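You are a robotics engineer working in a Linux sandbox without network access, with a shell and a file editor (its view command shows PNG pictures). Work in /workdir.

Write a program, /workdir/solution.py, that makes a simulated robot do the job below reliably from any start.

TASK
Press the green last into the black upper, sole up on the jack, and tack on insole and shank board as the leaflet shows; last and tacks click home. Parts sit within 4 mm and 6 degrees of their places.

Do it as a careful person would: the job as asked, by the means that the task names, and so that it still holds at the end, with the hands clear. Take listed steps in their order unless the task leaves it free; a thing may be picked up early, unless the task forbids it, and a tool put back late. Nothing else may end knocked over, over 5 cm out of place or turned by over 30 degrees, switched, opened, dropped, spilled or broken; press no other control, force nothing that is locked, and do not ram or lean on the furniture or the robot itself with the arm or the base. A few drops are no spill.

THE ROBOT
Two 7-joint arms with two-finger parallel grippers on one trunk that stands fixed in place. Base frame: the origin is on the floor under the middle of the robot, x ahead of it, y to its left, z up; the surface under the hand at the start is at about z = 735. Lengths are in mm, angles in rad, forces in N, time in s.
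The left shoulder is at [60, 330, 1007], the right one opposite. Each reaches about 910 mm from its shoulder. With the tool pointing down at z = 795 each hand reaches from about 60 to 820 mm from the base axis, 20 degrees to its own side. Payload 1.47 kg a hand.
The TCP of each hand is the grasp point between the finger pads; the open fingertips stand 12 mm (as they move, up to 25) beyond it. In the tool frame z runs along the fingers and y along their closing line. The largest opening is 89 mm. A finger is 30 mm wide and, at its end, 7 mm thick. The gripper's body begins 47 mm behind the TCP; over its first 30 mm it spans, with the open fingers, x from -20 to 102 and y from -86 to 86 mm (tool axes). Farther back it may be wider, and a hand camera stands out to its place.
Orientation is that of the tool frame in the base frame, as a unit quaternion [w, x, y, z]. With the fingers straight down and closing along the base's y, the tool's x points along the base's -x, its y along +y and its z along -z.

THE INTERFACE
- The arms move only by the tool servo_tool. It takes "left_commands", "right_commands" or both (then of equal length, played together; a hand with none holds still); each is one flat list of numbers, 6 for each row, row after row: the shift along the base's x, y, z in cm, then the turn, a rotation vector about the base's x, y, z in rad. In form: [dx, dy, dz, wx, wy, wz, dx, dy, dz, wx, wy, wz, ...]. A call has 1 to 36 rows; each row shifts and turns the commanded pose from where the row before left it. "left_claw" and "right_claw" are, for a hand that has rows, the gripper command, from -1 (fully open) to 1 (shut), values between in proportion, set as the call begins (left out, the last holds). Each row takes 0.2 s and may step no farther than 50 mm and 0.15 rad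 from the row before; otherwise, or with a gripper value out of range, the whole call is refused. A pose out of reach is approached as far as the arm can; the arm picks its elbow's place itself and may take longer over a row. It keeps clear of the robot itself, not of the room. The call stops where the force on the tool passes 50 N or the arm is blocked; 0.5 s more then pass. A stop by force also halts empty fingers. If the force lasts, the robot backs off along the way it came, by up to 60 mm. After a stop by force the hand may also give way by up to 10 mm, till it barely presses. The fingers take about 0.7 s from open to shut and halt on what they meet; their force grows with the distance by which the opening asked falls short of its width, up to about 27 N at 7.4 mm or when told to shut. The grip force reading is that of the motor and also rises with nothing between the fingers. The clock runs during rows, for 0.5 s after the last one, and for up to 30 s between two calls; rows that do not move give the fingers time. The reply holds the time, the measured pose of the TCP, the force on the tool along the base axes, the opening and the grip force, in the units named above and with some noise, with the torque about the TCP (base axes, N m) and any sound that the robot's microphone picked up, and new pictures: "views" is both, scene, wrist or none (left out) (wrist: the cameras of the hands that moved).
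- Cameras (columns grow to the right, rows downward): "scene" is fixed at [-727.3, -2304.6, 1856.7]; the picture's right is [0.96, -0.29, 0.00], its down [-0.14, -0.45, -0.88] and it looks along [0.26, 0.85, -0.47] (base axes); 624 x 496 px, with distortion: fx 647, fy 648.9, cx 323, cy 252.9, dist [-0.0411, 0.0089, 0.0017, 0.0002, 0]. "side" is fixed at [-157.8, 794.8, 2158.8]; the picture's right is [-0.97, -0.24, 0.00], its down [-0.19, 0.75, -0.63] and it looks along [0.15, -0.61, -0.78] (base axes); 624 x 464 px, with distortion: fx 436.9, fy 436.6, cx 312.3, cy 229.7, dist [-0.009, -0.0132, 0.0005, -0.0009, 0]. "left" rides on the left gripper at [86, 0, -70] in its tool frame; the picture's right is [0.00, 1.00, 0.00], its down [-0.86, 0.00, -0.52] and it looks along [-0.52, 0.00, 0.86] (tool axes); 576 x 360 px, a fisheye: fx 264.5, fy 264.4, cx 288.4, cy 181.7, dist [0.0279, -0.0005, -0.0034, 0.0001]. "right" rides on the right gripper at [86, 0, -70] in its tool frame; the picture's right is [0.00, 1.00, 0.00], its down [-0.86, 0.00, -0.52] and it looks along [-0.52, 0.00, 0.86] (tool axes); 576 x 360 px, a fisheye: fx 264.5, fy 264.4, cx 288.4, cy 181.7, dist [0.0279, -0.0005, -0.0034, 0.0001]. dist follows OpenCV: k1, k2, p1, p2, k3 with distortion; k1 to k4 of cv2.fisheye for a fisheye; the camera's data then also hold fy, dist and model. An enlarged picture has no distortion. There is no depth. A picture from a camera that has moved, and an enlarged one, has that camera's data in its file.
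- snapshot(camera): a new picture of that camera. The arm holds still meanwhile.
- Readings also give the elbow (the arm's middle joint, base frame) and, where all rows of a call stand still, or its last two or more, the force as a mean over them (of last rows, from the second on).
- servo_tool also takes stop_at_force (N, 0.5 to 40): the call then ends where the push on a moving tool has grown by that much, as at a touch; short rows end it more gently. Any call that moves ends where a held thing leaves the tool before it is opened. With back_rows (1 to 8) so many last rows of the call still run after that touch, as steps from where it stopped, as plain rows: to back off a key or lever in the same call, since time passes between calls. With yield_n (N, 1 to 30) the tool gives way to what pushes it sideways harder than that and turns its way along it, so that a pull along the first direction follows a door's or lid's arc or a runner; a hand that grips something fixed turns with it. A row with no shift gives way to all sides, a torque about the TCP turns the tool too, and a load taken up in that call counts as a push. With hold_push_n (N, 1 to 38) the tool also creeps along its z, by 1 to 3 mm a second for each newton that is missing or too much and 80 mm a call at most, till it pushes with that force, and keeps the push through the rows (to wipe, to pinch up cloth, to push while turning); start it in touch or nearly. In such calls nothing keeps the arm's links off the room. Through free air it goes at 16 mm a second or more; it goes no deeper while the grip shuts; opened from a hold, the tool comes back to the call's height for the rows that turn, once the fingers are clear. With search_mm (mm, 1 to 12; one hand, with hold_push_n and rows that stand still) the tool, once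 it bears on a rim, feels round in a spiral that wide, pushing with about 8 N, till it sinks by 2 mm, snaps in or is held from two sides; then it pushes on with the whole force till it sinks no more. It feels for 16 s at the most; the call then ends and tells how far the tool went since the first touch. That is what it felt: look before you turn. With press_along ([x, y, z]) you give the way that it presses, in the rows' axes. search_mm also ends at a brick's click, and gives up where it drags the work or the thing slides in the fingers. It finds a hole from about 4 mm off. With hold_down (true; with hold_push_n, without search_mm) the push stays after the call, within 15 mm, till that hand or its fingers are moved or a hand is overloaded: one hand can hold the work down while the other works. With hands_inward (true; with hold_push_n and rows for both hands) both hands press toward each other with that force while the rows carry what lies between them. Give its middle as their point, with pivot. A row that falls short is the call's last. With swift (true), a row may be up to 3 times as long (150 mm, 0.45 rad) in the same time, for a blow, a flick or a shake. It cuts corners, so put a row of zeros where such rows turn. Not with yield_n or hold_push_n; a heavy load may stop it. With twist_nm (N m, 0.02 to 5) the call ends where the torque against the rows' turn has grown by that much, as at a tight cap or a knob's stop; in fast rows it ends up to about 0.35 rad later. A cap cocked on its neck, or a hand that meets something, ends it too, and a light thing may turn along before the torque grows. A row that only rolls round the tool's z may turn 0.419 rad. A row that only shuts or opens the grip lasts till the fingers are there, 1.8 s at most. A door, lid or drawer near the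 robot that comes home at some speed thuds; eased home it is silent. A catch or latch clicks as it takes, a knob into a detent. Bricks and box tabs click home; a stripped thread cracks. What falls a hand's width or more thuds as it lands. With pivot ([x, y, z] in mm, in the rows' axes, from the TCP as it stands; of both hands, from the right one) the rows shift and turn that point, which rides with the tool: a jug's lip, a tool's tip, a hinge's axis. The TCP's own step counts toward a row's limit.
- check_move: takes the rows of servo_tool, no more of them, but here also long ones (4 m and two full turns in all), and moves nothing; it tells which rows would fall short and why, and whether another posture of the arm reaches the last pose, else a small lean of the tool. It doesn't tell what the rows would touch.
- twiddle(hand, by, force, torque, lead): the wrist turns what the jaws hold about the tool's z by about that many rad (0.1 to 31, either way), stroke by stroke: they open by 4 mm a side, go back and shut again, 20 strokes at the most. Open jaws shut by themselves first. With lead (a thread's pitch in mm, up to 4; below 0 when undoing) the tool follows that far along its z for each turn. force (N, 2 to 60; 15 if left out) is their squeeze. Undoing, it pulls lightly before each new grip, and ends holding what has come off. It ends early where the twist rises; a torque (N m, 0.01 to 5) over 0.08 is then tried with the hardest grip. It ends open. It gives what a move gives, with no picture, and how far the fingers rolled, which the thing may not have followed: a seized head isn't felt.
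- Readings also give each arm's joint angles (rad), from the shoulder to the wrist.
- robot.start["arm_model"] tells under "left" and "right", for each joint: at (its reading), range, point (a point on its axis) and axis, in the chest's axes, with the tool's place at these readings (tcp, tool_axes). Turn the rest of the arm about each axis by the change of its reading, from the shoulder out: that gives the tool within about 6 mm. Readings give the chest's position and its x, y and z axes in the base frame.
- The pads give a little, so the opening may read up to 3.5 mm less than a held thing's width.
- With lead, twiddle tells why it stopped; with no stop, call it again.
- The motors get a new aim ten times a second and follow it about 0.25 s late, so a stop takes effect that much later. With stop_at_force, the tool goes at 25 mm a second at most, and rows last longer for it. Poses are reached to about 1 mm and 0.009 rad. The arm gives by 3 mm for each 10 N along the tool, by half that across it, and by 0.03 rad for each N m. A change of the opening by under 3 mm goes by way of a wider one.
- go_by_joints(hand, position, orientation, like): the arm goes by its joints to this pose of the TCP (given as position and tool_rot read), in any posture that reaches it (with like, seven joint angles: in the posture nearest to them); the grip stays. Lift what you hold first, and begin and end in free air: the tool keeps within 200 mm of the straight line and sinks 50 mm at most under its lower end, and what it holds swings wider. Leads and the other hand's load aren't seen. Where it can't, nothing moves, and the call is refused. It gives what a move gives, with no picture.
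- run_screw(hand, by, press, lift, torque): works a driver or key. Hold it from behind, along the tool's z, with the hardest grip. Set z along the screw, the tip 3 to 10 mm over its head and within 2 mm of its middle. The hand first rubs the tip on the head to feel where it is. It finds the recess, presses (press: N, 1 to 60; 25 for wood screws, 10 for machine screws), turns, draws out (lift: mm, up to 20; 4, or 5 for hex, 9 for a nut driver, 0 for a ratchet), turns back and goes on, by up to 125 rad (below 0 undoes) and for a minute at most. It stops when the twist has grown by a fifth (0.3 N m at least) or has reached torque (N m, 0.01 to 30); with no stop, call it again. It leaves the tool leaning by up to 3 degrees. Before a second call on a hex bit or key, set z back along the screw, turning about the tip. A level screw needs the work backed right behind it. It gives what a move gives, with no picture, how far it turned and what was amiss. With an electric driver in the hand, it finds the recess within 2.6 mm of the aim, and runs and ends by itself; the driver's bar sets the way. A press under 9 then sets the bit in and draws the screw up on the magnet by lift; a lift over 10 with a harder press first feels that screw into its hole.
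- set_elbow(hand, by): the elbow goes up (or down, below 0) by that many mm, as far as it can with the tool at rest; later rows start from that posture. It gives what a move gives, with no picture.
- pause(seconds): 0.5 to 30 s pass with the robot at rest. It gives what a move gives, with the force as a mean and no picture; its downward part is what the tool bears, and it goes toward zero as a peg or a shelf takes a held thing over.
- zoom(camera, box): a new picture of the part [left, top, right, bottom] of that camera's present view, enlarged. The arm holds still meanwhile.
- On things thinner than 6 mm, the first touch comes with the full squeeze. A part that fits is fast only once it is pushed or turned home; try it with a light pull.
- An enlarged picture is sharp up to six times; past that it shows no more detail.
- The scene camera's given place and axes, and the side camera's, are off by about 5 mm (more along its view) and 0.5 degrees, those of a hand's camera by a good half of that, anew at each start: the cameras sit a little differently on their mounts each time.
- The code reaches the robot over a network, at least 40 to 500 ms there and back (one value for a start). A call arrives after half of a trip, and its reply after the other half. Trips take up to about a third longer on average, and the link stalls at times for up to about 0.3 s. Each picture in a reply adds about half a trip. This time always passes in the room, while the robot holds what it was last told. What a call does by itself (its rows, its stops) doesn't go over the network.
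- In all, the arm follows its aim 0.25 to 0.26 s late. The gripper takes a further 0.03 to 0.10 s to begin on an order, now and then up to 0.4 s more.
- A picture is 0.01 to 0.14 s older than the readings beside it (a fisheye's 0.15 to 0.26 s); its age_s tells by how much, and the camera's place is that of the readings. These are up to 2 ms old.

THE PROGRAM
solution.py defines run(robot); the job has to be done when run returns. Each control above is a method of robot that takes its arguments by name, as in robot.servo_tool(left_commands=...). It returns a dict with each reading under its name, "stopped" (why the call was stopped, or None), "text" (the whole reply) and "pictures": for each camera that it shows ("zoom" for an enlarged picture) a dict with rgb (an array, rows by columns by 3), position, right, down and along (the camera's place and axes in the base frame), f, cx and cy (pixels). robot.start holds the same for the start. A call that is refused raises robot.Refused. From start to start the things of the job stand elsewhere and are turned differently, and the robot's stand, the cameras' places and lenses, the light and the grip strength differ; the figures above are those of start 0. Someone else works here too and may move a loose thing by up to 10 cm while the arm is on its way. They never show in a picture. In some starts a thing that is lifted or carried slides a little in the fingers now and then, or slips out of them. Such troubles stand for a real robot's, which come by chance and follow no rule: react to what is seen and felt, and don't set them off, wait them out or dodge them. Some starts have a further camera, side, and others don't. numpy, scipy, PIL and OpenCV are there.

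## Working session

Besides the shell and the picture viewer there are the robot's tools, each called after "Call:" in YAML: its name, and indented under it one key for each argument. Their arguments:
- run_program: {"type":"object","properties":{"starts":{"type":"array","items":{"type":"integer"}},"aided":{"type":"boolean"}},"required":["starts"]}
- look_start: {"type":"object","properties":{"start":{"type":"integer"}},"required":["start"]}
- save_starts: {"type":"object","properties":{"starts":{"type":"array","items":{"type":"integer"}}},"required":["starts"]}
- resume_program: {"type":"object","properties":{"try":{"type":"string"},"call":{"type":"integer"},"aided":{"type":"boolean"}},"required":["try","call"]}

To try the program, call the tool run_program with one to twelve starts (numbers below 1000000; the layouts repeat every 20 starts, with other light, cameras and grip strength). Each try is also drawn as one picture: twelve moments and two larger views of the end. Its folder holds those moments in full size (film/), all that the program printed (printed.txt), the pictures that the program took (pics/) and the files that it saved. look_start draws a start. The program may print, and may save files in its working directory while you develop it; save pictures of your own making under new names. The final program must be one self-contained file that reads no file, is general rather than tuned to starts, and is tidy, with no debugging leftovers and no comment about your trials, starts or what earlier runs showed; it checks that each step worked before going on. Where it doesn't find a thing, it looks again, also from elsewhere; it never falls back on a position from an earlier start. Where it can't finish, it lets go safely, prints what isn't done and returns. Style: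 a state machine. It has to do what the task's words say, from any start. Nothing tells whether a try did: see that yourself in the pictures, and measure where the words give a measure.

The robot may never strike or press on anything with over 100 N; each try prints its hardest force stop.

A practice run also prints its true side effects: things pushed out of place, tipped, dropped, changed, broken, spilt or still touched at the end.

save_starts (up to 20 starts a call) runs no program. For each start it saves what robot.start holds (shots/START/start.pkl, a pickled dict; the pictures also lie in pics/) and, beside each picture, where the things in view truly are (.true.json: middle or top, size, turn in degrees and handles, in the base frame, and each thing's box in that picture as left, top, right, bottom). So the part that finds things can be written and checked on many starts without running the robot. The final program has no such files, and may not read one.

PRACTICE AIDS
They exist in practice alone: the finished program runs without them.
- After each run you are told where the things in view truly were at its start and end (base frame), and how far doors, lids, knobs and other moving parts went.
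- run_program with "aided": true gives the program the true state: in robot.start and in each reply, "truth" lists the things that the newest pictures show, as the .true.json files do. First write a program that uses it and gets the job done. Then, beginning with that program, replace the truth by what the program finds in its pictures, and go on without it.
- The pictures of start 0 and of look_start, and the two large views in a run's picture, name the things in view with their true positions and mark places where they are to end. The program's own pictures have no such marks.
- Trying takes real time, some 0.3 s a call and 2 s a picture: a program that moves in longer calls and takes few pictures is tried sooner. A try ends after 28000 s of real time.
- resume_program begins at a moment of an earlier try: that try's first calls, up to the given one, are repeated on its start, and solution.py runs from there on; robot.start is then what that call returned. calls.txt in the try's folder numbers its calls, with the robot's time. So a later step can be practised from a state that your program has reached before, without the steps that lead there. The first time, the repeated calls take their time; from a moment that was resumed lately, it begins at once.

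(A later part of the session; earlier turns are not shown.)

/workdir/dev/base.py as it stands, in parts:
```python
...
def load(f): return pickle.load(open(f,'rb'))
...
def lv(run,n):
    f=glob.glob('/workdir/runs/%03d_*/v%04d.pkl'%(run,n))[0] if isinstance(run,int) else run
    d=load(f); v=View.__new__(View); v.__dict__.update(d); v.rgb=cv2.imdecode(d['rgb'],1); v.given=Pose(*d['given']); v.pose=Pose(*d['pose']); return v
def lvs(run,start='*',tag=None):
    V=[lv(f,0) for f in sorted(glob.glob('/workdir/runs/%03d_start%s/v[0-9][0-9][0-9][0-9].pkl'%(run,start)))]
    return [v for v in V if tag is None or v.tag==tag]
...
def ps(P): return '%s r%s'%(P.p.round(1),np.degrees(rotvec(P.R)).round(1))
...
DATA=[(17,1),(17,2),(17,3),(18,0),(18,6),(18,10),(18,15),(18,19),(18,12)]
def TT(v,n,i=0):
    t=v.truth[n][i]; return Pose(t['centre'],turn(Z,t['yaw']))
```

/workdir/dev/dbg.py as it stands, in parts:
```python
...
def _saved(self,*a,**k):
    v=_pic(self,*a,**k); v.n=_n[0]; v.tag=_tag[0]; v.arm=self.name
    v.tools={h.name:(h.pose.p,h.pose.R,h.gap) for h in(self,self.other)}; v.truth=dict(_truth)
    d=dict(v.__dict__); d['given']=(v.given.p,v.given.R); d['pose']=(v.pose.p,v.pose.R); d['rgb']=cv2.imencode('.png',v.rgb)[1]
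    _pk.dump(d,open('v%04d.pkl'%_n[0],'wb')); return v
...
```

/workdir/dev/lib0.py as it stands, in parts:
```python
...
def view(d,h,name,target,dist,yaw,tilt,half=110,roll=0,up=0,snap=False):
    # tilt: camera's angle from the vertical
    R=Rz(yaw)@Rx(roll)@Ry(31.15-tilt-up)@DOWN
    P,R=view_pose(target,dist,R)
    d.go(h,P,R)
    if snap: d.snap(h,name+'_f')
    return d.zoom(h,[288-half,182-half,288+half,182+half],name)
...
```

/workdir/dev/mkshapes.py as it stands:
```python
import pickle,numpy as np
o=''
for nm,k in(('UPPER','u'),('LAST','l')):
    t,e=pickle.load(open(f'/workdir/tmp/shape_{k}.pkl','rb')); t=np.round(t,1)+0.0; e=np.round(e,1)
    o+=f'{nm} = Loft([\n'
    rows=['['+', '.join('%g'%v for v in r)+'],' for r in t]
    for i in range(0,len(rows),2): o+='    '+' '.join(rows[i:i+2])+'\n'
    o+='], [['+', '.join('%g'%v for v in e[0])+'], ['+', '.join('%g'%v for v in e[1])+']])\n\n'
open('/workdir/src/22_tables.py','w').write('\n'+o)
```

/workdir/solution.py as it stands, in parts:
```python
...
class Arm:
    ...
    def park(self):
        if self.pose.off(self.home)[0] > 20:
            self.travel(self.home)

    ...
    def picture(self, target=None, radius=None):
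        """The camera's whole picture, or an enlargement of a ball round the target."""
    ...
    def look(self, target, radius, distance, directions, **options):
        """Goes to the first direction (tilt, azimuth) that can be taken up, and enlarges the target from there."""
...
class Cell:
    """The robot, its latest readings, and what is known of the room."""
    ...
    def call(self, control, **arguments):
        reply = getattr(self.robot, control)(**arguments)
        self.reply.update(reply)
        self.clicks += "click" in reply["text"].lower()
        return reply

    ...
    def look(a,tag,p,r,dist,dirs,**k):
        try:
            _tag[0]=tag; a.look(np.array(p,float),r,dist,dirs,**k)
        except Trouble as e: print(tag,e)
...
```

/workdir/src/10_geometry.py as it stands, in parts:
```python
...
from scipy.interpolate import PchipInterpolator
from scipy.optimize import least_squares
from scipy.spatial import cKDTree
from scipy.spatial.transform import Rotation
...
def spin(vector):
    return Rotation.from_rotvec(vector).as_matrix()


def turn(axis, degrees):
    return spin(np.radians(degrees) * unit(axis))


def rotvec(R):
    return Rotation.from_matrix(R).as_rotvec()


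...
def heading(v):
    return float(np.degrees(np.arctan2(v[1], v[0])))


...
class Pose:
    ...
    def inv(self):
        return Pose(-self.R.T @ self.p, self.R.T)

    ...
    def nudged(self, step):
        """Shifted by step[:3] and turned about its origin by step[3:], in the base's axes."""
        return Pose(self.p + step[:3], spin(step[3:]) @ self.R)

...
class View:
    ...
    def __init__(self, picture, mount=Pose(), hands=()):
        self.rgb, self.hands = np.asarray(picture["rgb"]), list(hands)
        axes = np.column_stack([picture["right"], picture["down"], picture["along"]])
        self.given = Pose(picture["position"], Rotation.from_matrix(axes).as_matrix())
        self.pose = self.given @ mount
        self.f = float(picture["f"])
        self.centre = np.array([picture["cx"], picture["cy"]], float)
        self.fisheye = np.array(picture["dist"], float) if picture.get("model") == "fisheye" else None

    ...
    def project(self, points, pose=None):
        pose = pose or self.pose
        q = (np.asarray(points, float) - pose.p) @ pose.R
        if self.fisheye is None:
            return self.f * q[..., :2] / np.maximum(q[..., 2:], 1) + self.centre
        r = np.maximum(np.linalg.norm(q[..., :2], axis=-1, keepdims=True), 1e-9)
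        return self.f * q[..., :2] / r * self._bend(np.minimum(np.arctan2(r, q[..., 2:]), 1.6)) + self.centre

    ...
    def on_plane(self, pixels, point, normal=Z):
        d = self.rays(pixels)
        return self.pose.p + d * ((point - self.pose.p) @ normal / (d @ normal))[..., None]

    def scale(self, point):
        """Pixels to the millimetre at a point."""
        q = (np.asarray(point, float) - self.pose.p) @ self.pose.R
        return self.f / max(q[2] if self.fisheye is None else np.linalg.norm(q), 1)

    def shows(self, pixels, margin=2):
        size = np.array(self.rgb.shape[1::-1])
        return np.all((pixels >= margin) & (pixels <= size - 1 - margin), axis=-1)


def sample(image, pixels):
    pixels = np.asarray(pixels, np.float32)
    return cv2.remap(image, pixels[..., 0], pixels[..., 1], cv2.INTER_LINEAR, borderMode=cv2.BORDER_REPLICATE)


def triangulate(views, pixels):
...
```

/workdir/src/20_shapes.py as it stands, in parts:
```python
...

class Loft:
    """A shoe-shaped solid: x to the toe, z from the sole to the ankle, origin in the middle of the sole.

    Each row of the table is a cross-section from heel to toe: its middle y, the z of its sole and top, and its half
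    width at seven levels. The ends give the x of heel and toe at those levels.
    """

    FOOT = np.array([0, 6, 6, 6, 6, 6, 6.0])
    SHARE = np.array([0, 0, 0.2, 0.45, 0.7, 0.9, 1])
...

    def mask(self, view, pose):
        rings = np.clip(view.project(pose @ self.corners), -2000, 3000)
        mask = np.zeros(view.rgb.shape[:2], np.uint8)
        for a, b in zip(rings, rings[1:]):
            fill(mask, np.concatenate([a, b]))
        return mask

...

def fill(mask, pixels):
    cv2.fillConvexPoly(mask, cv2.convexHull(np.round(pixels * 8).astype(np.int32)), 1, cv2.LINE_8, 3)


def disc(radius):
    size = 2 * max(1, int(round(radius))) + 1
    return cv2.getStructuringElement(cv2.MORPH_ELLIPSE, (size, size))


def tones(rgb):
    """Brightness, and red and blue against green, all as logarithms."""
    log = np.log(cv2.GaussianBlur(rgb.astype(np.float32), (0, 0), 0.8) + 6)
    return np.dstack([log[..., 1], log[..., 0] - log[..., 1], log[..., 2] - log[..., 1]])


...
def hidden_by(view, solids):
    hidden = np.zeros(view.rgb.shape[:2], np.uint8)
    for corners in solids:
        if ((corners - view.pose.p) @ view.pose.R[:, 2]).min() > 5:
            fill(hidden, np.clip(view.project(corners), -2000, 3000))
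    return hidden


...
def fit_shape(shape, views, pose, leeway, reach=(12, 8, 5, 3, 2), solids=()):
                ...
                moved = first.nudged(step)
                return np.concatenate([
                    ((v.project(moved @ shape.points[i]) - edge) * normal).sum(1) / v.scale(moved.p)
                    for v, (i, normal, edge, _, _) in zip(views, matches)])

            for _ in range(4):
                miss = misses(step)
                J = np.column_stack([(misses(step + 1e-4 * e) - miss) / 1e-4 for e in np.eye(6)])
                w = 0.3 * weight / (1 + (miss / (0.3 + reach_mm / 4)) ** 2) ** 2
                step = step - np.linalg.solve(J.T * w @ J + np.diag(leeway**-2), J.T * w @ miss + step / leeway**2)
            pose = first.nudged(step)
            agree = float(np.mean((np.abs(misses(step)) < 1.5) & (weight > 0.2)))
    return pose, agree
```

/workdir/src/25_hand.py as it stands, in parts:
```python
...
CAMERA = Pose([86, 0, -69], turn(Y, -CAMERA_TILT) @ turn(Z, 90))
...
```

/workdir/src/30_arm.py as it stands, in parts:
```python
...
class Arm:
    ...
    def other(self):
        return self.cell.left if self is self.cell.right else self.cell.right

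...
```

View /workdir/tmp/m.png

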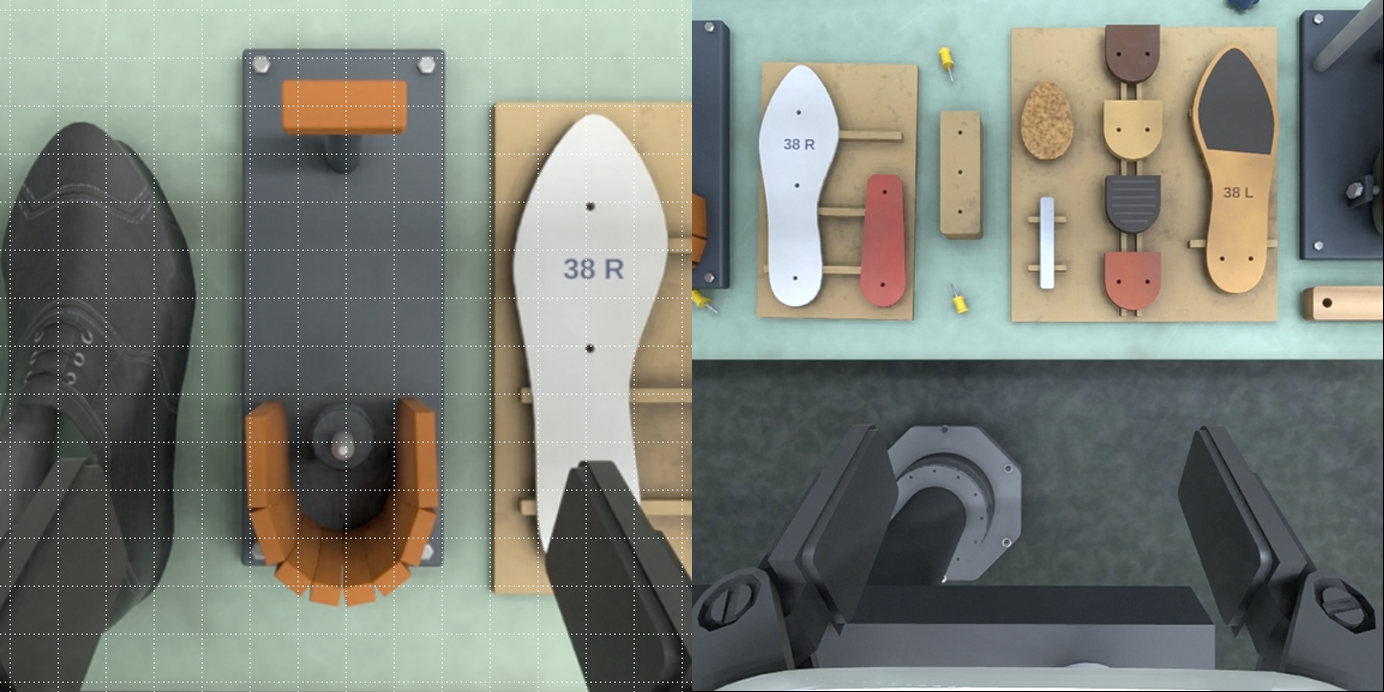

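```bash
cd /workdir; rm src/21_spots.py; python3 - <<'E'
s=open('src/20_shapes.py').read()
a=s.index('class Loft:'); b=s.index('    def mask(self')
s=s[:a]+'''class Solid:
    """A shape given as rings of corners, one behind the other."""

    def __init__(self, corners):
        self.corners = corners
        step = np.roll(corners, -1, 1) - corners
        self.points = np.concatenate([corners + step * k / 3 for k in range(3)], 1).reshape(-1, 3)
        self.middle = (self.points.min(0) + self.points.max(0)) / 2

'''+s[b:]
s=s.replace('''def fill(mask, pixels):''','''def loft(table, ends):
    """A shoe-shaped solid: x to the toe, z from the sole to the ankle, origin in the middle of the sole.

    Each row of the table is a cross-section from heel to toe: its middle y, the z of its sole and top, and its half
    width at seven levels. The ends give the x of heel and toe at those levels.
    """
    table, (back, front) = np.array(table, float), np.array(ends, float)
    at = np.linspace(0, 1, 3 * len(table) - 2)
    rows = PchipInterpolator(np.linspace(0, 1, len(table)), table)(at)
    x = back + (front - back) * (1 - np.cos(np.pi * at[:, None])) / 2
    sole, top, middle, half = rows[:, 1:2], rows[:, 2:3], rows[:, :1], rows[:, 3:]
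    z = sole + 6 * (np.arange(7) > 0) + np.array([0, 0, 0.2, 0.45, 0.7, 0.9, 1]) * (top - sole - 6)
    left, right = (np.stack([x, middle + side * half, z], -1) for side in (1, -1))
    return Solid(np.concatenate([left, right[:, ::-1]], 1))


def lathe(stations, radii):
    """A solid that is round about x."""
    x = np.linspace(stations[0], stations[-1], 21)[:, None]
    radius, about = np.interp(x, stations, radii), np.linspace(0, 2 * np.pi, 20, endpoint=False)
    return Solid(np.stack([x + 0 * about, radius * np.cos(about), radius * np.sin(about)], -1))


def fill(mask, pixels):''')
s=s.replace("(np.abs(misses(step)) < 1.5)","(np.abs(misses(step)) < 0.75 * reach_mm)")
s=s.replace("(1 + (miss / (0.3 + reach_mm / 4)) ** 2)","(1 + (miss / (0.1 + reach_mm / 3)) ** 2)")
open('src/20_shapes.py','w').write(s)
s=open('src/22_tables.py').read().replace('Loft(','loft('); open('src/22_tables.py','w').write(s)
s=open('dev/mkshapes.py').read().replace('= Loft(','= loft('); open('dev/mkshapes.py','w').write(s)
E
cat > src/21_sight.py <<'E'

# ---------------------------------------------------------------- colours, patterns and holes

# The ranges of each paint's tones, counted from those of the bench's mat.
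PAINTS = {
    "mat": ((-0.9, 0.5), (-0.05, 0.05), (-0.05, 0.05)),
    "green": ((-1.5, -0.25), (-0.03, 0.08), (-0.16, -0.04)),
    "black": ((-2.6, -0.65), (0.07, 0.2), (0.06, 0.165)),
    "steel": ((-2.6, -0.45), (0.0, 0.14), (0.13, 0.27)),
    "white": ((-0.4, 0.9), (0.08, 0.22), (0.03, 0.2)),
    "red": ((-1.7, -0.4), (0.72, 1.1), (-0.14, 0.1)),
    "orange": ((-2.2, -0.1), (0.58, 1.0), (-0.95, -0.33)),
    "yellow": ((-1.6, 0.7), (0.1, 0.5), (-2.0, -0.55)),
}


def balanced(view):
    """The view's tones, counted from those of the mat in it, which takes out the exposure and the colour cast."""
    if view.tones is None:
        all_tones, usual = tones(view.rgb), np.array([5.0, -0.16, -0.09])
        mat = all_tones[np.all(np.abs(all_tones - usual) < [0.7, 0.1, 0.1], axis=-1)]
        if len(mat) > 0.02 * all_tones[..., 0].size:
            usual = np.median(mat[mat[:, 0] >= np.median(mat[:, 0])], axis=0)
        view.tones = all_tones - usual.astype(np.float32)
    return view.tones


def paint(view, name):
    """For each pixel, from 0 to 1, whether it has this paint."""
    low, high = np.array(PAINTS[name], np.float32).T
    inside = np.minimum(balanced(view) - low, high - balanced(view)) / np.float32([0.2, 0.04, 0.04])
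    return np.clip(inside.min(-1) + 0.5, 0, 1)


def level_grid(middle, reach, grain):
    """A square of points on the level plane through the middle; x grows down its rows and y along them."""
    offsets = np.arange(-round(reach / grain), round(reach / grain) + 1) * grain
    return middle + offsets[:, None, None] * X + offsets[None, :, None] * Y


def lay(view, image, points):
    """What an image of the view's size holds at a grid of points, and which of these are in sight."""
    pixels = np.clip(view.project(points), -10, 5000)
    hidden = cv2.dilate(hidden_by(view, view.hands), disc(4))
    return sample(image, pixels), view.shows(pixels) & (sample(hidden, pixels) == 0)


class Pattern:
    """How a thing looks from above. Each layer has its paints, its height and the outlines that it fills."""

    def __init__(self, *layers):
        self.layers = layers
        self.reach = max(np.linalg.norm(o, axis=1).max() for _, _, outlines in layers for o in outlines) + 12

    @functools.lru_cache(maxsize=None)
    def kernels(self, grain):
        half, kernels = int(self.reach / grain) + 1, []
        for _, _, outlines in self.layers:
            mask = np.zeros((4 * (2 * half + 1),) * 2, np.uint8)
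            for outline in outlines:
                cv2.fillPoly(mask, [np.round((np.array(outline)[:, ::-1] / grain + half) * 4 + 1.5).astype(np.int32)], 1)
            ring = cv2.dilate(mask, disc(4 * max(8 / grain, 3))) - mask
            kernel = (mask / mask.sum() - ring / ring.sum()).astype(np.float32) * 8
            kernels.append(cv2.resize(kernel, (2 * half + 1,) * 2, interpolation=cv2.INTER_AREA))
        return kernels

    def best(self, view, near, span, grain, yaws):
        points = level_grid(near, span + self.reach, grain)
        plans = []
        for paints, height, _ in self.layers:
            image = np.minimum(sum(paint(view, name) for name in paints), 1)
            share, seen = lay(view, cv2.GaussianBlur(image, (0, 0), 0.1 + 0.4 * grain * view.scale(near)), points + height * Z)
            plans.append(np.float32((2 * share - 1) * seen))
        allowed = np.linalg.norm(points - near, axis=-1) <= span
        found = -1.0, None
        for yaw in yaws:
            score = 0
            for plan, kernel in zip(plans, self.kernels(grain)):
                turned = cv2.warpAffine(kernel, cv2.getRotationMatrix2D((len(kernel) // 2,) * 2, yaw, 1), kernel.shape)
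                score = score + cv2.filter2D(plan, -1, turned, borderType=cv2.BORDER_CONSTANT) / len(plans)
            score = np.where(allowed, score, -1)
            if score.max() > found[0]:
                found = float(score.max()), Pose(points[np.unravel_index(score.argmax(), score.shape)], turn(Z, yaw))
        return found

    def search(self, view, near, span, yaw=0.0, swing=180.0):
        """The best match (0 to 1) and its pose, at the level of the point near and within span of it."""
        score, pose = self.best(view, near, span, 4.0, yaw + np.arange(-swing, swing + 1, 6.0))
        if score < 0.25:
            return score, pose
        return self.best(view, pose.p, 7, 1.0, heading(pose.R[:, 0]) + np.arange(-4, 4.1, 1.0))


def find_hole(view, point, leeway=3.0, radius=2.0):
    """The pixel of the middle of the hole that lies in a level face near the point, or None."""
    grain = radius / 6
    points = level_grid(point, leeway + 3.5 * radius, grain)
    pixels = view.project(points)
    patch = sample(cv2.GaussianBlur(view.rgb, (0, 0), max(0.5, 0.5 * grain * view.scale(point))), pixels)
    contrast = np.linalg.norm(np.log((patch + 8.0) / (cv2.medianBlur(patch, 33) + 8.0)), axis=-1).astype(np.float32)
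    away = np.hypot(*np.mgrid[-11:12, -11:12])
    inside, around = away < 5.5, (away > 8) & (away < 11)
    score = cv2.filter2D(np.minimum(contrast, 0.6), -1, inside / inside.sum() - around / around.sum())
    score[(np.linalg.norm(points - point, axis=-1) > leeway) | ~view.shows(pixels, 2 * radius * view.scale(point))] = 0
    if score.max() < 0.2:
        return None
    middle = points[np.unravel_index(score.argmax(), score.shape)]
    for _ in range(4):
        away = np.linalg.norm(points - middle, axis=-1) / radius
        level = max(np.percentile(contrast[away < 0.7], 20), 0.15)
        weight = np.clip(2 * contrast / level - 0.5, 0, 1) * (away < 1.6) + 1e-9
        middle = (points * weight[..., None]).sum((0, 1)) / weight.sum()
    return view.project(middle) if 0.55 < np.sqrt(weight.sum() / np.pi) / 6 < 1.45 else None


def fit_mount(sightings, level):
    """The correction to a hand camera's given place, from views of the same holes in a face at about this level.

    Each sighting is a view, the hole's number and its pixel. Also returns how far (mm) the rays typically miss.
    """
    numbers = sorted({number for _, number, _ in sightings})
    first = [np.mean([v.on_plane(u, level * Z) for v, n, u in sightings if n == number], axis=0) for number in numbers]

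    def misses(values):
        mount, points = Pose(values[:3], spin(values[3:6] / 300)), values[6:].reshape(-1, 3)
        places = [points[numbers.index(n)] for _, n, _ in sightings]
        return np.concatenate([(v.project(p, v.given @ mount) - u) / v.scale(p) for (v, _, u), p in zip(sightings, places)])

    def costs(values):
        return np.r_[misses(values) / 0.25, values[:6] / [4, 4, 8, 3, 3, 3], (values[8::3] - level) / 0.7]

    values = least_squares(costs, np.r_[np.zeros(6), np.ravel(first)], loss="soft_l1").x
    return Pose(values[:3], spin(values[3:6] / 300)), float(np.percentile(np.abs(misses(values)), 85))
E
sed -i 's/        self.fisheye = np.array(picture\["dist"\], float) if picture.get("model") == "fisheye" else None/&\n        self.tones = None/' src/10_geometry.py
sed -i 's/v.__dict__.update(d);/v.__dict__.update(d); v.tones=None;/' dev/base.py
cat > src/23_parts.py <<'E'

# ---------------------------------------------------------------- the parts

BENCH = 735.0
SOLE = 124.0  # the height of the last's sole over the bench when it is on the jack
RAILS = 14.0  # the height of the rails on which the sheets are laid out
THICK = 3.0


def rectangle(x, y):
    return [(x[0], y[0]), (x[1], y[0]), (x[1], y[1]), (x[0], y[1])]


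class Sheet:
    """The insole or the shank board. Its frame is on the upper face, at the waist hole, with x to the toe."""

    GRIP = -53.0  # between two rails

    def __init__(self, name, colour, holes, edges):
        self.name, self.holes = name, np.outer(holes, X)
        x, left, right = np.array(edges, float).T
        self.outline = np.r_[np.c_[x, left], np.c_[x, right][::-1]]
        self.pattern = Pattern(((colour,), 0, [self.outline]))
        self.points = np.c_[self.outline, np.zeros(len(self.outline))]
        left, right = (np.interp(self.GRIP - 15, x, side) for side in (left, right))
        self.width, self.centre = left - right, (left + right) / 2


HEEL, WAIST, TOE = -94.5, 0.0, 74.7
INSOLE = Sheet("insole", "white", (WAIST, HEEL, TOE), [
    (-122, 5, -5), (-118, 14, -14), (-110, 21, -21), (-100, 25, -25), (-85, 26.5, -26), (-70, 27.5, -25.5),
    (-35, 28.5, -21), (-20, 30.5, -20.5), (0, 33.5, -24), (25, 38, -33.5), (45, 39.5, -39.5), (60, 37.5, -40),
    (80, 31.5, -35.5), (100, 21.5, -26), (115, 10.5, -15), (122, 2, -6)])
SHANK = Sheet("shank board", "red", (WAIST, HEEL), [
    (-116, 4, -4), (-110, 16, -16), (-103, 21, -21), (-94, 23.3, -23.3), (10, 18, -18), (17.5, 12, -12)])

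JACK = Pattern(
    (("steel", "orange"), 12, [rectangle((-138, 138), (-54, 54))]),
    (("orange",), 77, [rectangle((72, 91), (-25, 25)),
                       [(-45, 39), (-90, 39), (-116, 28), (-127, 11), (-127, -11), (-116, -28), (-90, -39), (-45, -39),
                        (-45, -26), (-85, -26), (-103, -14), (-103, 14), (-85, 26), (-45, 26)]]))

# A tack's frame is under its head, with x along the pin.
HEAD, PIN, FLANGE = 16.2, 16.6, 6.05
SPOOL = lathe((-HEAD, -15.6, -14, -13.2, -3, -2.2, 0), (5.4, FLANGE, FLANGE, 4.9, 4.9, FLANGE, FLANGE))
E
cat > tmp/t5.py <<'E'
exec(open('/workdir/dev/base.py').read())
import time
M={}
for r,s in DATA:
    V=lvs(r,s); t0=time.time()
    best={}
    for v in [v for v in V if v.tag=='survey']:
        c=v.on_plane(np.array([288,288.]),BENCH*Z)
        for n,p,z in(('I',INSOLE.pattern,752),('S',SHANK.pattern,752),('J',JACK,735)):
            if v.pose.R[2,2]<-.95: best.setdefault(n,[]).append(p.search(v,np.r_[c[:2],z],400))
    I=TT(v,'punched insole'); S=TT(v,'shank board')@Pose([50,0,0]); o=''
    B={n:max(b,key=lambda k:k[0]) for n,b in best.items()}
    for n,T in(('I',I),('S',S),('J',I)):
        o+=' %s %s %s %.0f |'%(n,np.round([b[0] for b in best[n]],2),(B[n][1].p-T.p)[:2].round(),heading(B[n][1].R[:,0]))
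    print(s,o,'%.1fs'%(time.time()-t0))
    for arm in('left','right'):
        sights=[]
        for v in V:
            if v.tag=='cal' and v.arm==arm:
                for k,(sh,P) in enumerate(((INSOLE,B['I'][1]),(SHANK,B['S'][1]))):
                    sc,Q=sh.pattern.best(v,P.p,20,1.5,[heading(P.R[:,0])])
                    for i,h in enumerate(Q@sh.holes):
                        u=find_hole(v,h,5)
                        if u is not None: sights.append((v,3*k+i,u))
        m,res=fit_mount(sights,752); M[r,s,arm]=(m.p,m.R)
        for v in V:
            if v.arm==arm: v.pose=v.given@m
        H=np.array([triangulate(*zip(*[(v,u) for v,n,u in sights if n==k])) for k in range(5)])
        v=[v for v in V if v.tag=='jack' and v.arm==arm][0]; sc,J=JACK.search(v,B['J'][1].p,15,0,6)
        print('    ',arm[0],len(sights),ps(m),'res %.2f'%res,H[0]-I.p,'sp %.1f %.1f'%(np.linalg.norm(H[0]-H[1]),np.linalg.norm(H[0]-H[2])),'jack %.2f'%sc,J.p[:2].round(1),round(heading(J.R[:,0])))
pickle.dump(M,open('/workdir/tmp/mounts.pkl','wb'))
E
python3 tmp/t5.py
```

```text
1  I [0.46 0.84 0.92 0.93] [-1.  1.] 0 | S [0.25 0.62 0.94 0.93] [-1. -0.] 0 | J [0.27 0.58 0.32 0.7 ] [ 19. 129.] 1 | 15.3s
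     l 20 [-1.5  0.   1. ] r[ 0.1 -0.1 -0.1] res 0.07 [1.68 0.61 1.86] sp 95.9 75.6 jack 0.75 [555.8  54.8] 0
     r 15 [ 1.6 -1.4 -2.1] r[-0.1 -0.2  0. ] res 0.27 [0.2  0.08 0.27] sp 95.2 75.1 jack 0.77 [553.8  54.8] 0
2  I [0.44 0.62 0.9  0.91] [ 2. -1.] 0 | S [0.25 0.34 0.39 0.94] [ 2. -1.] 0 | J [0.37 0.7  0.24 0.43] [  7. 132.] 0 | 15.9s
     l 20 [-3.5  5.1 -6.4] r[ 0.2  0.1 -0.5] res 0.35 [-1.01  0.47  2.31] sp 98.0 77.3 jack 0.62 [406.7 154.1] 0
     r 20 [0.1 2.1 0.8] r[-0.2 -0.1  0.4] res 0.25 [-0.71 -0.06  0.57] sp 95.1 75.1 jack 0.74 [403.7 155.1] 0
3  I [0.25 0.89 0.91 0.93] [-4.  3.] 2 | S [0.25 0.26 0.93 0.74] [-3.  1.] 2 | J [0.16 0.56 0.54 0.75] [ 40. 129.] 0 | 11.2s
     l 20 [ 2.  -0.4 -1.7] r[0.4 0.2 0.3] res 0.26 [-1.09 -0.19  2.04] sp 95.7 75.5 jack 0.75 [552.5   5.1] 0
     r 10 [1.  0.1 0. ] r[0.3 0.1 0.1] res 0.04 [-1.72 -1.53  1.94] sp 93.0 73.3 jack 0.79 [551.5   5.1] 0
0  I [0.37 0.82 0.89 0.89] [-3. -2.] -1 | S [0.25 0.91 0.94 0.94] [-4. -2.] -1 | J [0.41 0.55 0.27 0.58] [ 29. 133.] 0 | 14.9s
     l 20 [0.1 1.  0.8] r[0.2 0.1 0. ] res 0.14 [-0.2   0.92  1.93] sp 96.7 76.3 jack 0.69 [653.4 104.4] 0
     r 20 [ 1.  -1.8 -1.8] r[ 0.1 -0.3 -0. ] res 0.29 [-0.51  0.46  0.84] sp 95.5 75.3 jack 0.76 [654.4 104.4] 0
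6  I [0.37 0.49 0.8  0.92] [8. 0.] 0 | S [0.25 0.77 0.44 0.94] [8. 1.] 0 | J [0.42 0.64 0.27 0.53] [  5. 134.] 0 | 17.7s
     l 20 [-4.3  1.   2.7] r[ 0.1  0.1 -0. ] res 0.10 [-0.37 -0.32  1.94] sp 92.7 73.1 jack 0.72 [405.1 105.5] 0
     r 20 [-0.1  3.4  0.5] r[-0.5  0.   0. ] res 0.27 [-0.06 -0.06 -0.14] sp 95.3 75.1 jack 0.76 [404.1 104.5] 0
10  I [0.36 0.66 0.82 0.86] [-0. -3.] 0 | S [0.26 0.94 0.64 0.93] [-3.  4.] 0 | J [0.5  0.71 0.27 0.54] [  1. 138.] 0 | 16.9s
     l 20 [ 1.5 -0.  -5. ] r[ 0.3  0.2 -0.3] res 0.33 [-0.04  0.67  0.74] sp 97.4 76.8 jack 0.67 [454.5 105. ] 1
     r 20 [-2.1 -0.9 -4. ] r[-0.1 -0.3  0.3] res 0.88 [ 0.68  2.03 -1.43] sp 99.0 78.1 jack 0.64 [458.5 105. ] 0
15  I [0.45 0.84 0.78 0.95] [1. 3.] 0 | S [0.26 0.71 0.94 0.7 ] [2. 0.] 0 | J [0.28 0.58 0.32 0.62] [  5. 134.] 1 | 16.0s
     l 20 [ 1.2 -0.   0. ] r[0.1 0.2 0.1] res 0.09 [ 0.1  -1.32  2.14] sp 94.6 74.7 jack 0.75 [453.9  53.8] 0
     r 20 [-0.2  0.4  0.6] r[-0.1  0.3 -0.2] res 0.24 [-0.09 -0.63 -0.21] sp 93.7 73.7 jack 0.71 [453.9  54.8] 0
19  I [0.42 0.49 0.8  0.92] [ 2. -1.] -1 | S [0.26 0.77 0.41 0.94] [1. 1.] -1 | J [0.36 0.65 0.24 0.51] [  4. 135.] 0 | 14.7s
     l 20 [-0.7  1.8 -5.8] r[ 0.3 -0.   0.2] res 0.38 [0.34 1.34 0.79] sp 97.1 76.5 jack 0.67 [404.5 104.6] 0
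     r 20 [-0.7 -0.7  7.1] r[-0.2  0.  -0. ] res 0.50 [-0.32 -1.46  0.69] sp 91.7 72.2 jack 0.64 [408.5 103.6] -1
12  I [0.4  0.81 0.65 0.91] [-2. -0.] 0 | S [0.26 0.46 0.95 0.45] [-2. -0.] 0 | J [0.28 0.54 0.29 0.63] [-18. 146.] 0 | 10.4s
     l 20 [-2.1  3.2 -0.4] r[ 0.6  0.1 -0.4] res 0.44 [-2.21  1.03  3.08] sp 94.2 74.7 jack 0.72 [403.1  55.7] 0
     r 20 [ 0.5 -0.4  1.3] r[ 0.1 -0.2  0.3] res 0.32 [-0.41  0.12 -0.2 ] sp 95.4 75.3 jack 0.71 [404.1  55.7] 0
```

```bash
cd /workdir; python3 - <<'E'
s=open('src/21_sight.py').read()
a=s.index('def fit_mount')
s=s[:a]+'''def solve(misses, leeway, slack):
    """The small step, within about the leeway, that makes the misses least; those far over the slack count little."""
    leeway, step = np.array(leeway, float), np.zeros(len(leeway))
    for wide in (30, 10, 5, 3, 2, 2, 2):
        miss = misses(step)
        J = np.column_stack([(misses(step + 1e-5 * e) - miss) / 1e-5 for e in np.eye(len(step))])
        w = 1 / slack**2 / (1 + (miss / slack / wide) ** 2) ** 2
        step = step - np.linalg.solve(J.T * w @ J + np.diag(leeway**-2), J.T * w @ miss + step / leeway**2)
    return step


def hole_misses(sightings, pose, mount=None):
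    """How far (mm) a part's holes are from where they were seen. A sighting is a view, a hole and its pixel."""
    return np.concatenate([(view.project(pose @ hole, mount and view.given @ mount) - pixel) / view.scale(pose.p)
                           for view, hole, pixel in sightings])


def sight_holes(views, pose, holes, leeway):
    found = [(view, hole, find_hole(view, pose @ hole, leeway)) for view in views for hole in holes]
    return [sighting for sighting in found if sighting[2] is not None]


def fit_holes(sightings, pose, rise=5.0, tilt=0.01):
    """The pose that fits the sighted holes, and the worst miss. It may rise (mm) and tilt (degrees) by about so much."""
    leeway = np.r_[10, 10, rise, np.radians([tilt, tilt, 10])]
    pose = pose.nudged(solve(lambda step: hole_misses(sightings, pose.nudged(step)), leeway, 0.25))
    return pose, float(np.abs(hole_misses(sightings, pose)).max())


def fit_mount(sightings, poses):
    """The correction to a hand camera's given place, from the holes of level parts, and the usual miss."""
    def misses(step):
        mount, moves = Pose().nudged(step[:6]), step[6:].reshape(-1, 4)
        return np.concatenate([hole_misses(seen, pose.nudged(np.r_[move[:3], 0, 0, move[3]]), mount)
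                               for seen, pose, move in zip(sightings, poses, moves)])

    step = solve(misses, [4, 4, 8, 0.01, 0.01, 0.01] + [15, 15, 0.5, 0.1] * len(poses), 0.25)
    return Pose().nudged(step[:6]), float(np.percentile(np.abs(misses(step)), 85))
'''
open('src/21_sight.py','w').write(s)
s=open('src/23_parts.py').read().replace('-94.5, 0.0, 74.7','-95.0, 0.0, 75.0'); open('src/23_parts.py','w').write(s)
s=open('src/10_geometry.py').read().replace('from scipy.optimize import least_squares\n',''); open('src/10_geometry.py','w').write(s)
E
cat > tmp/t6.py <<'E'
exec(open('/workdir/dev/base.py').read())
M={}
for r,s in DATA:
    V=lvs(r,s); v=V[5]
    I=TT(v,'punched insole'); S=TT(v,'shank board')@Pose([50,0,0]); I.p[2]=S.p[2]=752
    for arm in('left','right'):
        C=[v for v in V if v.tag=='cal' and v.arm==arm]
        sights=[[k for v in C for k in sight_holes([v],sh.pattern.best(v,P.p,20,1.5,[heading(P.R[:,0])])[1],sh.holes,5)] for sh,P in((INSOLE,I),(SHANK,S))]
        m,res=fit_mount(sights,[I,S]); M[r,s,arm]=(m.p,m.R)
        for v in V:
            if v.arm==arm: v.pose=v.given@m
        Q,w=fit_holes(sights[0],I); Q2,w2=fit_holes(sights[1],S)
        v=[v for v in V if v.tag=='jack' and v.arm==arm][0]; sc,J=JACK.search(v,np.r_[I.p[:2]+[20,130],735],50,0,6)
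        print(s,arm[0],len(C),ps(m),'res %.2f'%res,Q.p-I.p,Q2.p-S.p,'%.1f %.1f'%(w,w2),'jack %.2f'%sc,J.p[:2].round(1),round(heading(J.R[:,0])))
pickle.dump(M,open('/workdir/tmp/mounts.pkl','wb'))
E
python3 tmp/t6.py
cat >> dev/base.py <<'E'
def cal(r,s,tag=None):
    M=load('/workdir/tmp/mounts.pkl'); V=lvs(r,s,tag)
    for v in V: v.pose=v.given@Pose(*M[r,s,v.arm])
    return V
E
```

```text
1 l 4 [-1.6  0.   3.4] r[ 0.1 -0.1 -0.2] res 0.09 [ 1.53  0.3  -0.15] [0.89 0.23 0.03] 0.2 0.1 jack 0.77 [555.  55.] 0
1 r 3 [ 1.5 -0.8 -2.3] r[ 0.  -0.1  0. ] res 0.41 [-0.08 -0.05 -1.09] [-1.21 -0.1  -1.15] 0.5 0.5 jack 0.77 [554.  54.] 0
2 l 4 [-3.1  4.5  1.9] r[ 0.2  0.  -0.4] res 0.37 [-1.04 -0.76  0.32] [-0.88 -0.84  0.31] 0.6 0.7 jack 0.74 [404. 154.] 0
2 r 4 [0.1 1.9 0.7] r[-0.3 -0.1  0.3] res 0.28 [-1.01 -0.16 -1.12] [-1.36 -0.22 -1.19] 0.4 0.4 jack 0.74 [403. 155.] 0
3 l 4 [ 1.7 -0.4  0.2] r[0.4 0.2 0.3] res 0.26 [-1.15 -0.47 -0.03] [-1.45 -0.38  0.24] 0.5 0.3 jack 0.77 [553.   5.] 0
3 r 2 [ 1.   0.1 -5.6] r[0.3 0.1 0.1] res 0.05 [-1.49 -0.79 -0.1 ] [-1.77 -0.69  0.07] 0.1 0.1 jack 0.79 [553.   5.] 0
0 l 4 [0.3 1.  5.5] r[0.2 0.  0. ] res 0.14 [-0.39  0.28  0.08] [-1.02 -0.77  0.29] 0.2 0.1 jack 0.76 [654. 105.] 0
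0 r 4 [ 0.6 -1.9 -0.9] r[ 0.  -0.2 -0.1] res 0.29 [-0.74  0.29 -0.87] [-1.61 -0.84 -0.72] 0.5 0.4 jack 0.77 [654. 105.] 0
6 l 4 [-4.5  0.8 -3.5] r[ 0.1  0.2 -0.1] res 0.11 [-0.14  0.5  -0.1 ] [-0.19  0.4  -0.1 ] 0.3 0.1 jack 0.74 [405. 106.] 0
6 r 4 [-0.1  3.2  0.5] r[-0.6  0.   0. ] res 0.39 [-0.52 -0.33 -1.17] [-0.49 -0.37 -1.43] 0.6 0.5 jack 0.76 [404. 104.] 0
10 l 4 [ 1.6 -0.3  0.7] r[ 0.2  0.2 -0.3] res 0.38 [-0.42 -0.21 -0.75] [-0.01 -0.29 -0.65] 0.7 0.5 jack 0.74 [454. 105.] 0
10 r 4 [-2.  -0.9  3.9] r[-0.1 -0.3  0. ] res 1.24 [-0.89 -0.18 -0.78] [-1.21 -0.25 -0.97] 2.0 2.2 jack 0.74 [455. 105.] 0
15 l 4 [ 1.1 -0.1 -1. ] r[0.1 0.2 0.1] res 0.09 [ 0.14 -1.18  0.18] [ 0.46 -1.17  0.41] 0.1 0.1 jack 0.74 [455.  54.] 0
15 r 4 [-0.1  0.1 -4.3] r[-0.2  0.3  0. ] res 0.31 [-0.29 -0.39 -1.25] [-0.75 -0.46 -1.46] 0.7 0.5 jack 0.74 [454.  55.] 0
19 l 4 [-1.   1.4 -0.3] r[0.2 0.  0.2] res 0.39 [-0.11  0.64 -1.23] [-0.6   0.54 -0.64] 1.0 0.6 jack 0.74 [404. 105.] 0
19 r 4 [-0.7 -0.7 -2.8] r[-0.2  0.   0.1] res 0.58 [-0.01 -0.39 -0.66] [-1.2  -0.48 -1.15] 0.9 0.6 jack 0.74 [405. 104.] -1
12 l 4 [-1.8  2.7 -1.8] r[ 0.5  0.  -0.1] res 0.50 [-1.56  1.18  0.96] [-1.24  1.35  0.97] 0.7 0.6 jack 0.71 [403.  56.] 0
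12 r 4 [-0.  -0.4  1.1] r[ 0.1 -0.1 -0.1] res 0.45 [-1.1  -0.02 -1.47] [-1.31 -0.13 -1.55] 0.7 0.7 jack 0.72 [404.  55.] 0
```

```bash
cd /workdir; cat > tmp/t7.py <<'E'
exec(open('/workdir/dev/base.py').read())
for r,s in((18,10),(18,19),(18,12),(18,6)):
    V=cal(r,s); v=V[5]
    I=TT(v,'punched insole'); I.p[2]=752
    for arm in('right','left'):
        for v in V:
            if v.tag=='cal' and v.arm==arm:
                sg=sight_holes([v],INSOLE.pattern.best(v,I.p,20,1.5,[heading(I.R[:,0])])[1],INSOLE.holes,5)
                Q,w=fit_holes(sg,I); p,R,g=v.tools[arm]; rel=Pose(p,R).inv@v.given
                print(s,arm[0],v.n,Q.p-I.p,'%.2f'%w,'tool',p.round(),'cam in tool',rel.p,np.degrees(rotvec(CAMERA.R.T@rel.R)))
E
python3 tmp/t7.py; cat runs/018_start10/pics/*zoom*.json | head -c 900; ls runs/018_start10/pics | head -5
```

```text
10 r 18 [-0.68  1.57 -0.4 ] 0.03 tool [402. -64. 908.] cam in tool [ 85.45   0.1  -68.85] [-0.01 -0.09  0.02]
10 r 20 [ 0.06 -1.   -0.52] 0.03 tool [ 408. -109.  904.] cam in tool [ 85.99   0.52 -68.51] [-0.03  0.04  0.04]
10 r 22 [-1.   -0.25 -0.77] 0.04 tool [349. -84. 884.] cam in tool [ 85.09  -0.39 -69.24] [-0.08 -0.09  0.03]
10 r 24 [-0.99 -0.16 -0.58] 0.07 tool [370. -86. 896.] cam in tool [ 85.59   0.78 -68.71] [-0.06 -0.01  0.09]
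10 l 37 [-0.44 -0.4  -0.47] 0.01 tool [401. -66. 908.] cam in tool [ 86.83   0.48 -70.16] [-0.02  0.05  0.15]
10 l 39 [-0.07  0.4  -0.31] 0.05 tool [407. -21. 904.] cam in tool [ 86.33   0.17 -70.04] [ 0.07 -0.07 -0.01]
10 l 41 [-0.44 -0.13 -0.74] 0.03 tool [348. -46. 883.] cam in tool [ 86.78   0.27 -70.03] [ 0.07 -0.09  0.03]
10 l 43 [-0.49 -0.29 -0.43] 0.04 tool [356. -34. 886.] cam in tool [ 86.6    0.48 -70.3 ] [-0.03 -0.07  0.04]
19 r 18 [ 0.07  0.25 -0.54] 0.02 tool [352. -65. 908.] cam in tool [ 85.75   0.16 -68.67] [ 0.07 -0.03 -0.01]
19 r 20 [-0.35 -0.79 -1.33] 0.08 tool [ 357. -108.  903.] cam in tool [ 85.69   0.53 -68.68] [ 0.12 -0.02  0.01]
19 r 22 [-0.07 -0.53 -0.67] 0.05 tool [299. -84. 883.] cam in tool [ 85.33   0.08 -68.88] [ 0.04 -0.09  0.05]
19 r 24 [-0.21 -0.47 -0.17] 0.05 tool [320. -86. 896.] cam in tool [ 85.84   0.59 -68.52] [0.04 0.   0.03]
19 l 41 [ 0.35  0.64 -1.2 ] 0.09 tool [352. -65. 908.] cam in tool [ 86.35  -0.26 -70.33] [ 0.02 -0.02 -0.01]
19 l 43 [-0.2   0.91 -0.81] 0.02 tool [357. -21. 904.] cam in tool [ 86.62  -0.12 -70.46] [ 0.04 -0.1   0.06]
19 l 45 [-0.12  0.71 -1.49] 0.03 tool [299. -46. 883.] cam in tool [ 86.21  -0.25 -70.29] [-0.06 -0.08 -0.03]
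19 l 47 [-0.2   0.33  0.  ] 0.11 tool [306. -35. 886.] cam in tool [ 86.44  -0.1  -70.47] [0.   0.07 0.22]
12 r 18 [-1.08  0.27 -0.96] 0.10 tool [ 373. -127.  909.] cam in tool [ 85.46   0.13 -68.38] [-0.05 -0.1  -0.02]
12 r 20 [-0.99 -0.8  -1.01] 0.06 tool [ 378. -171.  904.] cam in tool [ 85.77   0.63 -68.41] [-0.06  0.09 -0.03]
12 r 22 [-1.19 -0.14 -1.67] 0.04 tool [ 315. -128.  881.] cam in tool [ 84.79   0.1  -68.78] [-0.01 -0.01 -0.06]
12 r 24 [-1.17  0.01 -1.03] 0.08 tool [ 341. -148.  896.] cam in tool [ 85.97   1.02 -68.52] [0.09 0.04 0.04]
12 l 41 [-1.95  0.75 -0.16] 0.15 tool [ 373. -127.  909.] cam in tool [ 85.97  -0.13 -70.4 ] [-0.04 -0.04  0.01]
12 l 43 [-1.79  1.55  1.43] 0.06 tool [378. -83. 904.] cam in tool [ 86.58   0.2  -70.27] [-0.05 -0.18  0.02]
12 l 45 [-1.45  1.19  0.78] 0.13 tool [ 319. -108.  884.] cam in tool [ 86.49  -0.74 -70.16] [-0.1   0.04  0.02]
12 l 47 [-1.33  1.23  0.85] 0.08 tool [327. -97. 885.] cam in tool [ 87.19   0.01 -70.03] [-0.02 -0.07  0.07]
6 r 18 [-0.18 -0.4  -1.51] 0.09 tool [352. -65. 909.] cam in tool [ 85.38   0.07 -67.38] [-0.04 -0.03 -0.16]
6 r 20 [-0.41 -0.28 -1.09] 0.03 tool [ 357. -108.  904.] cam in tool [ 85.55   0.96 -67.5 ] [ 0.11 -0.02 -0.05]
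6 r 22 [-0.75 -0.51 -1.66] 0.09 tool [299. -84. 883.] cam in tool [ 84.42  -0.27 -68.17] [ 0.01 -0.05 -0.01]
6 r 24 [-0.73 -0.12 -1.06] 0.02 tool [321. -86. 896.] cam in tool [ 85.74   0.41 -67.76] [-0.05  0.02 -0.08]
6 l 41 [-0.07  0.59 -0.26] 0.03 tool [352. -65. 908.] cam in tool [ 86.33  -0.31 -71.  ] [ 0.1   0.11 -0.07]
6 l 43 [-0.15  0.53 -0.22] 0.03 tool [357. -21. 903.] cam in tool [ 86.31  -0.04 -70.67] [ 0.17 -0.11  0.1 ]
6 l 45 [-0.28  0.49  0.03] 0.09 tool [299. -46. 883.] cam in tool [ 86.42   0.02 -70.66] [ 0.04 -0.02 -0.06]
6 l 47 [-0.13  0.36  0.09] 0.07 tool [306. -34. 886.] cam in tool [ 86.61   0.22 -70.52] [ 0.14 -0.05  0.15]
{"position": [450.2, 399.6, 1136.5], "right": [-0.0011, -1.0, -0.0006], "down": [-1.0, 0.0011, 0.0051], "along": [-0.0051, 0.0006, -1.0], "f": 311.1, "cx": 288.8, "cy": 291.7, "age_s": 0.209}{"position": [480.3, 168.7, 1136.1], "right": [-0.0044, -1.0, -0.0006], "down": [-1.0, 0.0044, 0.0019], "along": [-0.0019, 0.0006, -1.0], "f": 312.0, "cx": 288.8, "cy": 289.5, "age_s": 0.193}{"position": [510.2, 280.0, 1098.4], "right": [0.639, -0.7089, 0.2985], "down": [-0.6425, -0.7053, -0.2997], "along": [0.4231, -0.0003, -0.9061], "f": 312.0, "cx": 288.8, "cy": 289.5, "age_s": 0.204}{"position": [450.1, -279.9, 1134.3], "right": [0.0005, -1.0, 0.0002], "down": [-1.0, -0.0005, 0.0014], "along": [-0.0014, -0.0002, -1.0], "f": 311.3, "cx": 291.1, "cy": 289.4, "age_s": 0.172}{"position": [479.1, -30.6, 1134.9], "right": [-0.0009, -1.0, 0.0006], "down": [-1.0, 0.0009, 0.0001], "along": [-0.0001, -0.00000_left.json
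000_left.png
000_right.json
000_right.png
000_scene.json
```

```bash
cd /workdir; python3 - <<'E'
s=open('dev/dbg.py').read()
s=s.replace("d=dict(v.__dict__);","d=dict(v.__dict__); d['tones']=None;")
open('dev/dbg.py','w').write(s)
E
cat > dev/e13.py <<'E'
def run(robot):
    c=Cell(robot); L,R=c.left,c.right
    c.bench=800; L.park(); R.park()
    I=Pose([450,-30,752])
    for a,s in((R,-1),(L,1)):
        m=I.p+[-10,-35,0]
        for t,az,dist,rolls in((0,0,300,(0,)),(35,90*s,240,(0,30*s)),(0,0,200,(0,)),(35,180,240,(-60*s,-30*s,0)),(30,135*s,240,(70*s,40*s,0)),(30,-90*s,240,(0,30*s)),(25,0,240,(0,30*s))):
            try: v=a.look(m,125,dist,[(t,az),(t-12,az)],rolls=rolls)
            except Trouble: continue
            o=[]
            for k in range(3):
                sg=sight_holes([v],INSOLE.pattern.best(v,I.p,20,1.5,[0])[1],INSOLE.holes,5)
                o.append(fit_holes(sg,I)[0].p-I.p); _tag[0]='settled' if k==1 else ''
                if k<2: c.call('pause',seconds=.5); v=a.picture(m,125)
            print(a.name[0],*o)
        a.park()
E
cat src/*.py dev/dbg.py dev/e13.py > solution.py
```

```text
(no output)
```

Call:
run_program:
  starts: [10]
  aided: true

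```text
start 10: the program ran to its end; ended at 87 s after 82 calls; force stops 0; side effects: none; picture: runs/019_start10/film.png
truly, at the start (base frame, mm): moulded upper middle [408.0, 244.0, 773.0], turned -2.0 degrees; punched insole middle [450.0, -30.0, 750.0], turned 0.0 degrees; shank board middle [395.0, -120.0, 750.0], turned 0.0 degrees; tack-holed last middle [455.0, 375.0, 777.0], turned -2.0 degrees; insole tack middle [296.0, 135.0, 741.0], turned -169.0 degrees; insole tack middle [317.0, -192.0, 741.0], turned -42.0 degrees; insole tack middle [634.0, -109.0, 741.0], turned 73.0 degrees; tack block middle [430.0, -200.0, 746.0], turned -90.0 degrees; insole rest middle [450.0, -65.0, 742.0], turned -90.0 degrees; steel shank strip middle [360.0, -288.0, 750.0], turned 0.0 degrees; cork filler middle [485.0, -288.0, 751.0], turned 0.0 degrees; ribbed heel tip middle [398.0, -375.0, 753.0], turned -90.0 degrees; lasting leaflet middle [762.0, 174.0, 868.0], turned -95.0 degrees; chestnut lift middle [320.0, -375.0, 752.0], turned 0.0 degrees; tan lift middle [474.0, -375.0, 752.0], turned 0.0 degrees; soling parts board middle [435.0, -390.0, 742.0], turned -90.0 degrees
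truly, at the end (base frame, mm): moulded upper middle [408.0, 244.0, 773.0], turned -2.0 degrees; punched insole middle [450.0, -30.0, 750.0], turned 0.0 degrees; shank board middle [395.0, -120.0, 750.0], turned 0.0 degrees; tack-holed last middle [455.0, 375.0, 777.0], turned -2.0 degrees; insole tack middle [296.0, 135.0, 741.0], turned -169.0 degrees; insole tack middle [317.0, -192.0, 741.0], turned -42.0 degrees; insole tack middle [634.0, -109.0, 741.0], turned 73.0 degrees; ribbed heel tip middle [398.0, -375.0, 753.0], turned -90.0 degrees; chestnut lift middle [320.0, -375.0, 752.0], turned 0.0 degrees; steel shank strip middle [360.0, -288.0, 750.0], turned 0.0 degrees; tan lift middle [474.0, -375.0, 752.0], turned 0.0 degrees; soling parts board middle [435.0, -390.0, 742.0], turned -90.0 degrees; left-foot leather outsole middle [435.0, -480.0, 751.0], turned 0.0 degrees; cork filler middle [485.0, -288.0, 751.0], turned 0.0 degrees; dark lift middle [552.0, -375.0, 752.0], turned 0.0 degrees; tack block middle [430.0, -200.0, 746.0], turned -90.0 degrees
r [-0.76 -2.58  2.71] [-0.62 -3.47  3.05] [-0.53 -3.45  3.08]
r [-0.58 -3.06  3.08] [-0.53 -3.1   2.99] [-0.52 -3.12  3.03]
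r [ 0.37 -2.15  4.05] [ 0.49 -2.03  4.17] [ 0.5  -2.03  4.17]
r [-5.21 -2.36  0.85] [-5.18 -2.32  1.06] [-5.16 -2.31  0.95]
r [-0.51 -0.2   4.13] [-0.55 -0.4   4.26] [-0.54 -0.41  4.27]
r [ 1.64 -3.25  2.73] [ 1.69 -3.27  2.83] [ 1.69 -3.17  2.83]
l [-1.77  2.1   1.05] [-1.93  2.23  0.71] [-1.93  2.22  0.69]
l [-2.35  0.42  0.71] [-2.41  1.13 -0.01] [-2.41  1.12 -0.03]
l [-1.88  1.05  0.2 ] [-1.33  1.98  0.59] [-1.34  1.97  0.54]
l [-0.34  3.06 -0.05] [-0.37  2.68  0.23] [-0.37  2.67  0.17]
l [-2.5  -0.44 -0.4 ] [-2.4  -1.06 -0.31] [-2.39 -1.06 -0.32]
l [-0.79  1.01  1.48] [-1.65  1.55  1.73] [-1.65  1.54  1.79]
l [-0.31  2.5   2.27] [-1.39  1.96  1.47] [-1.47  1.9   1.43]
```

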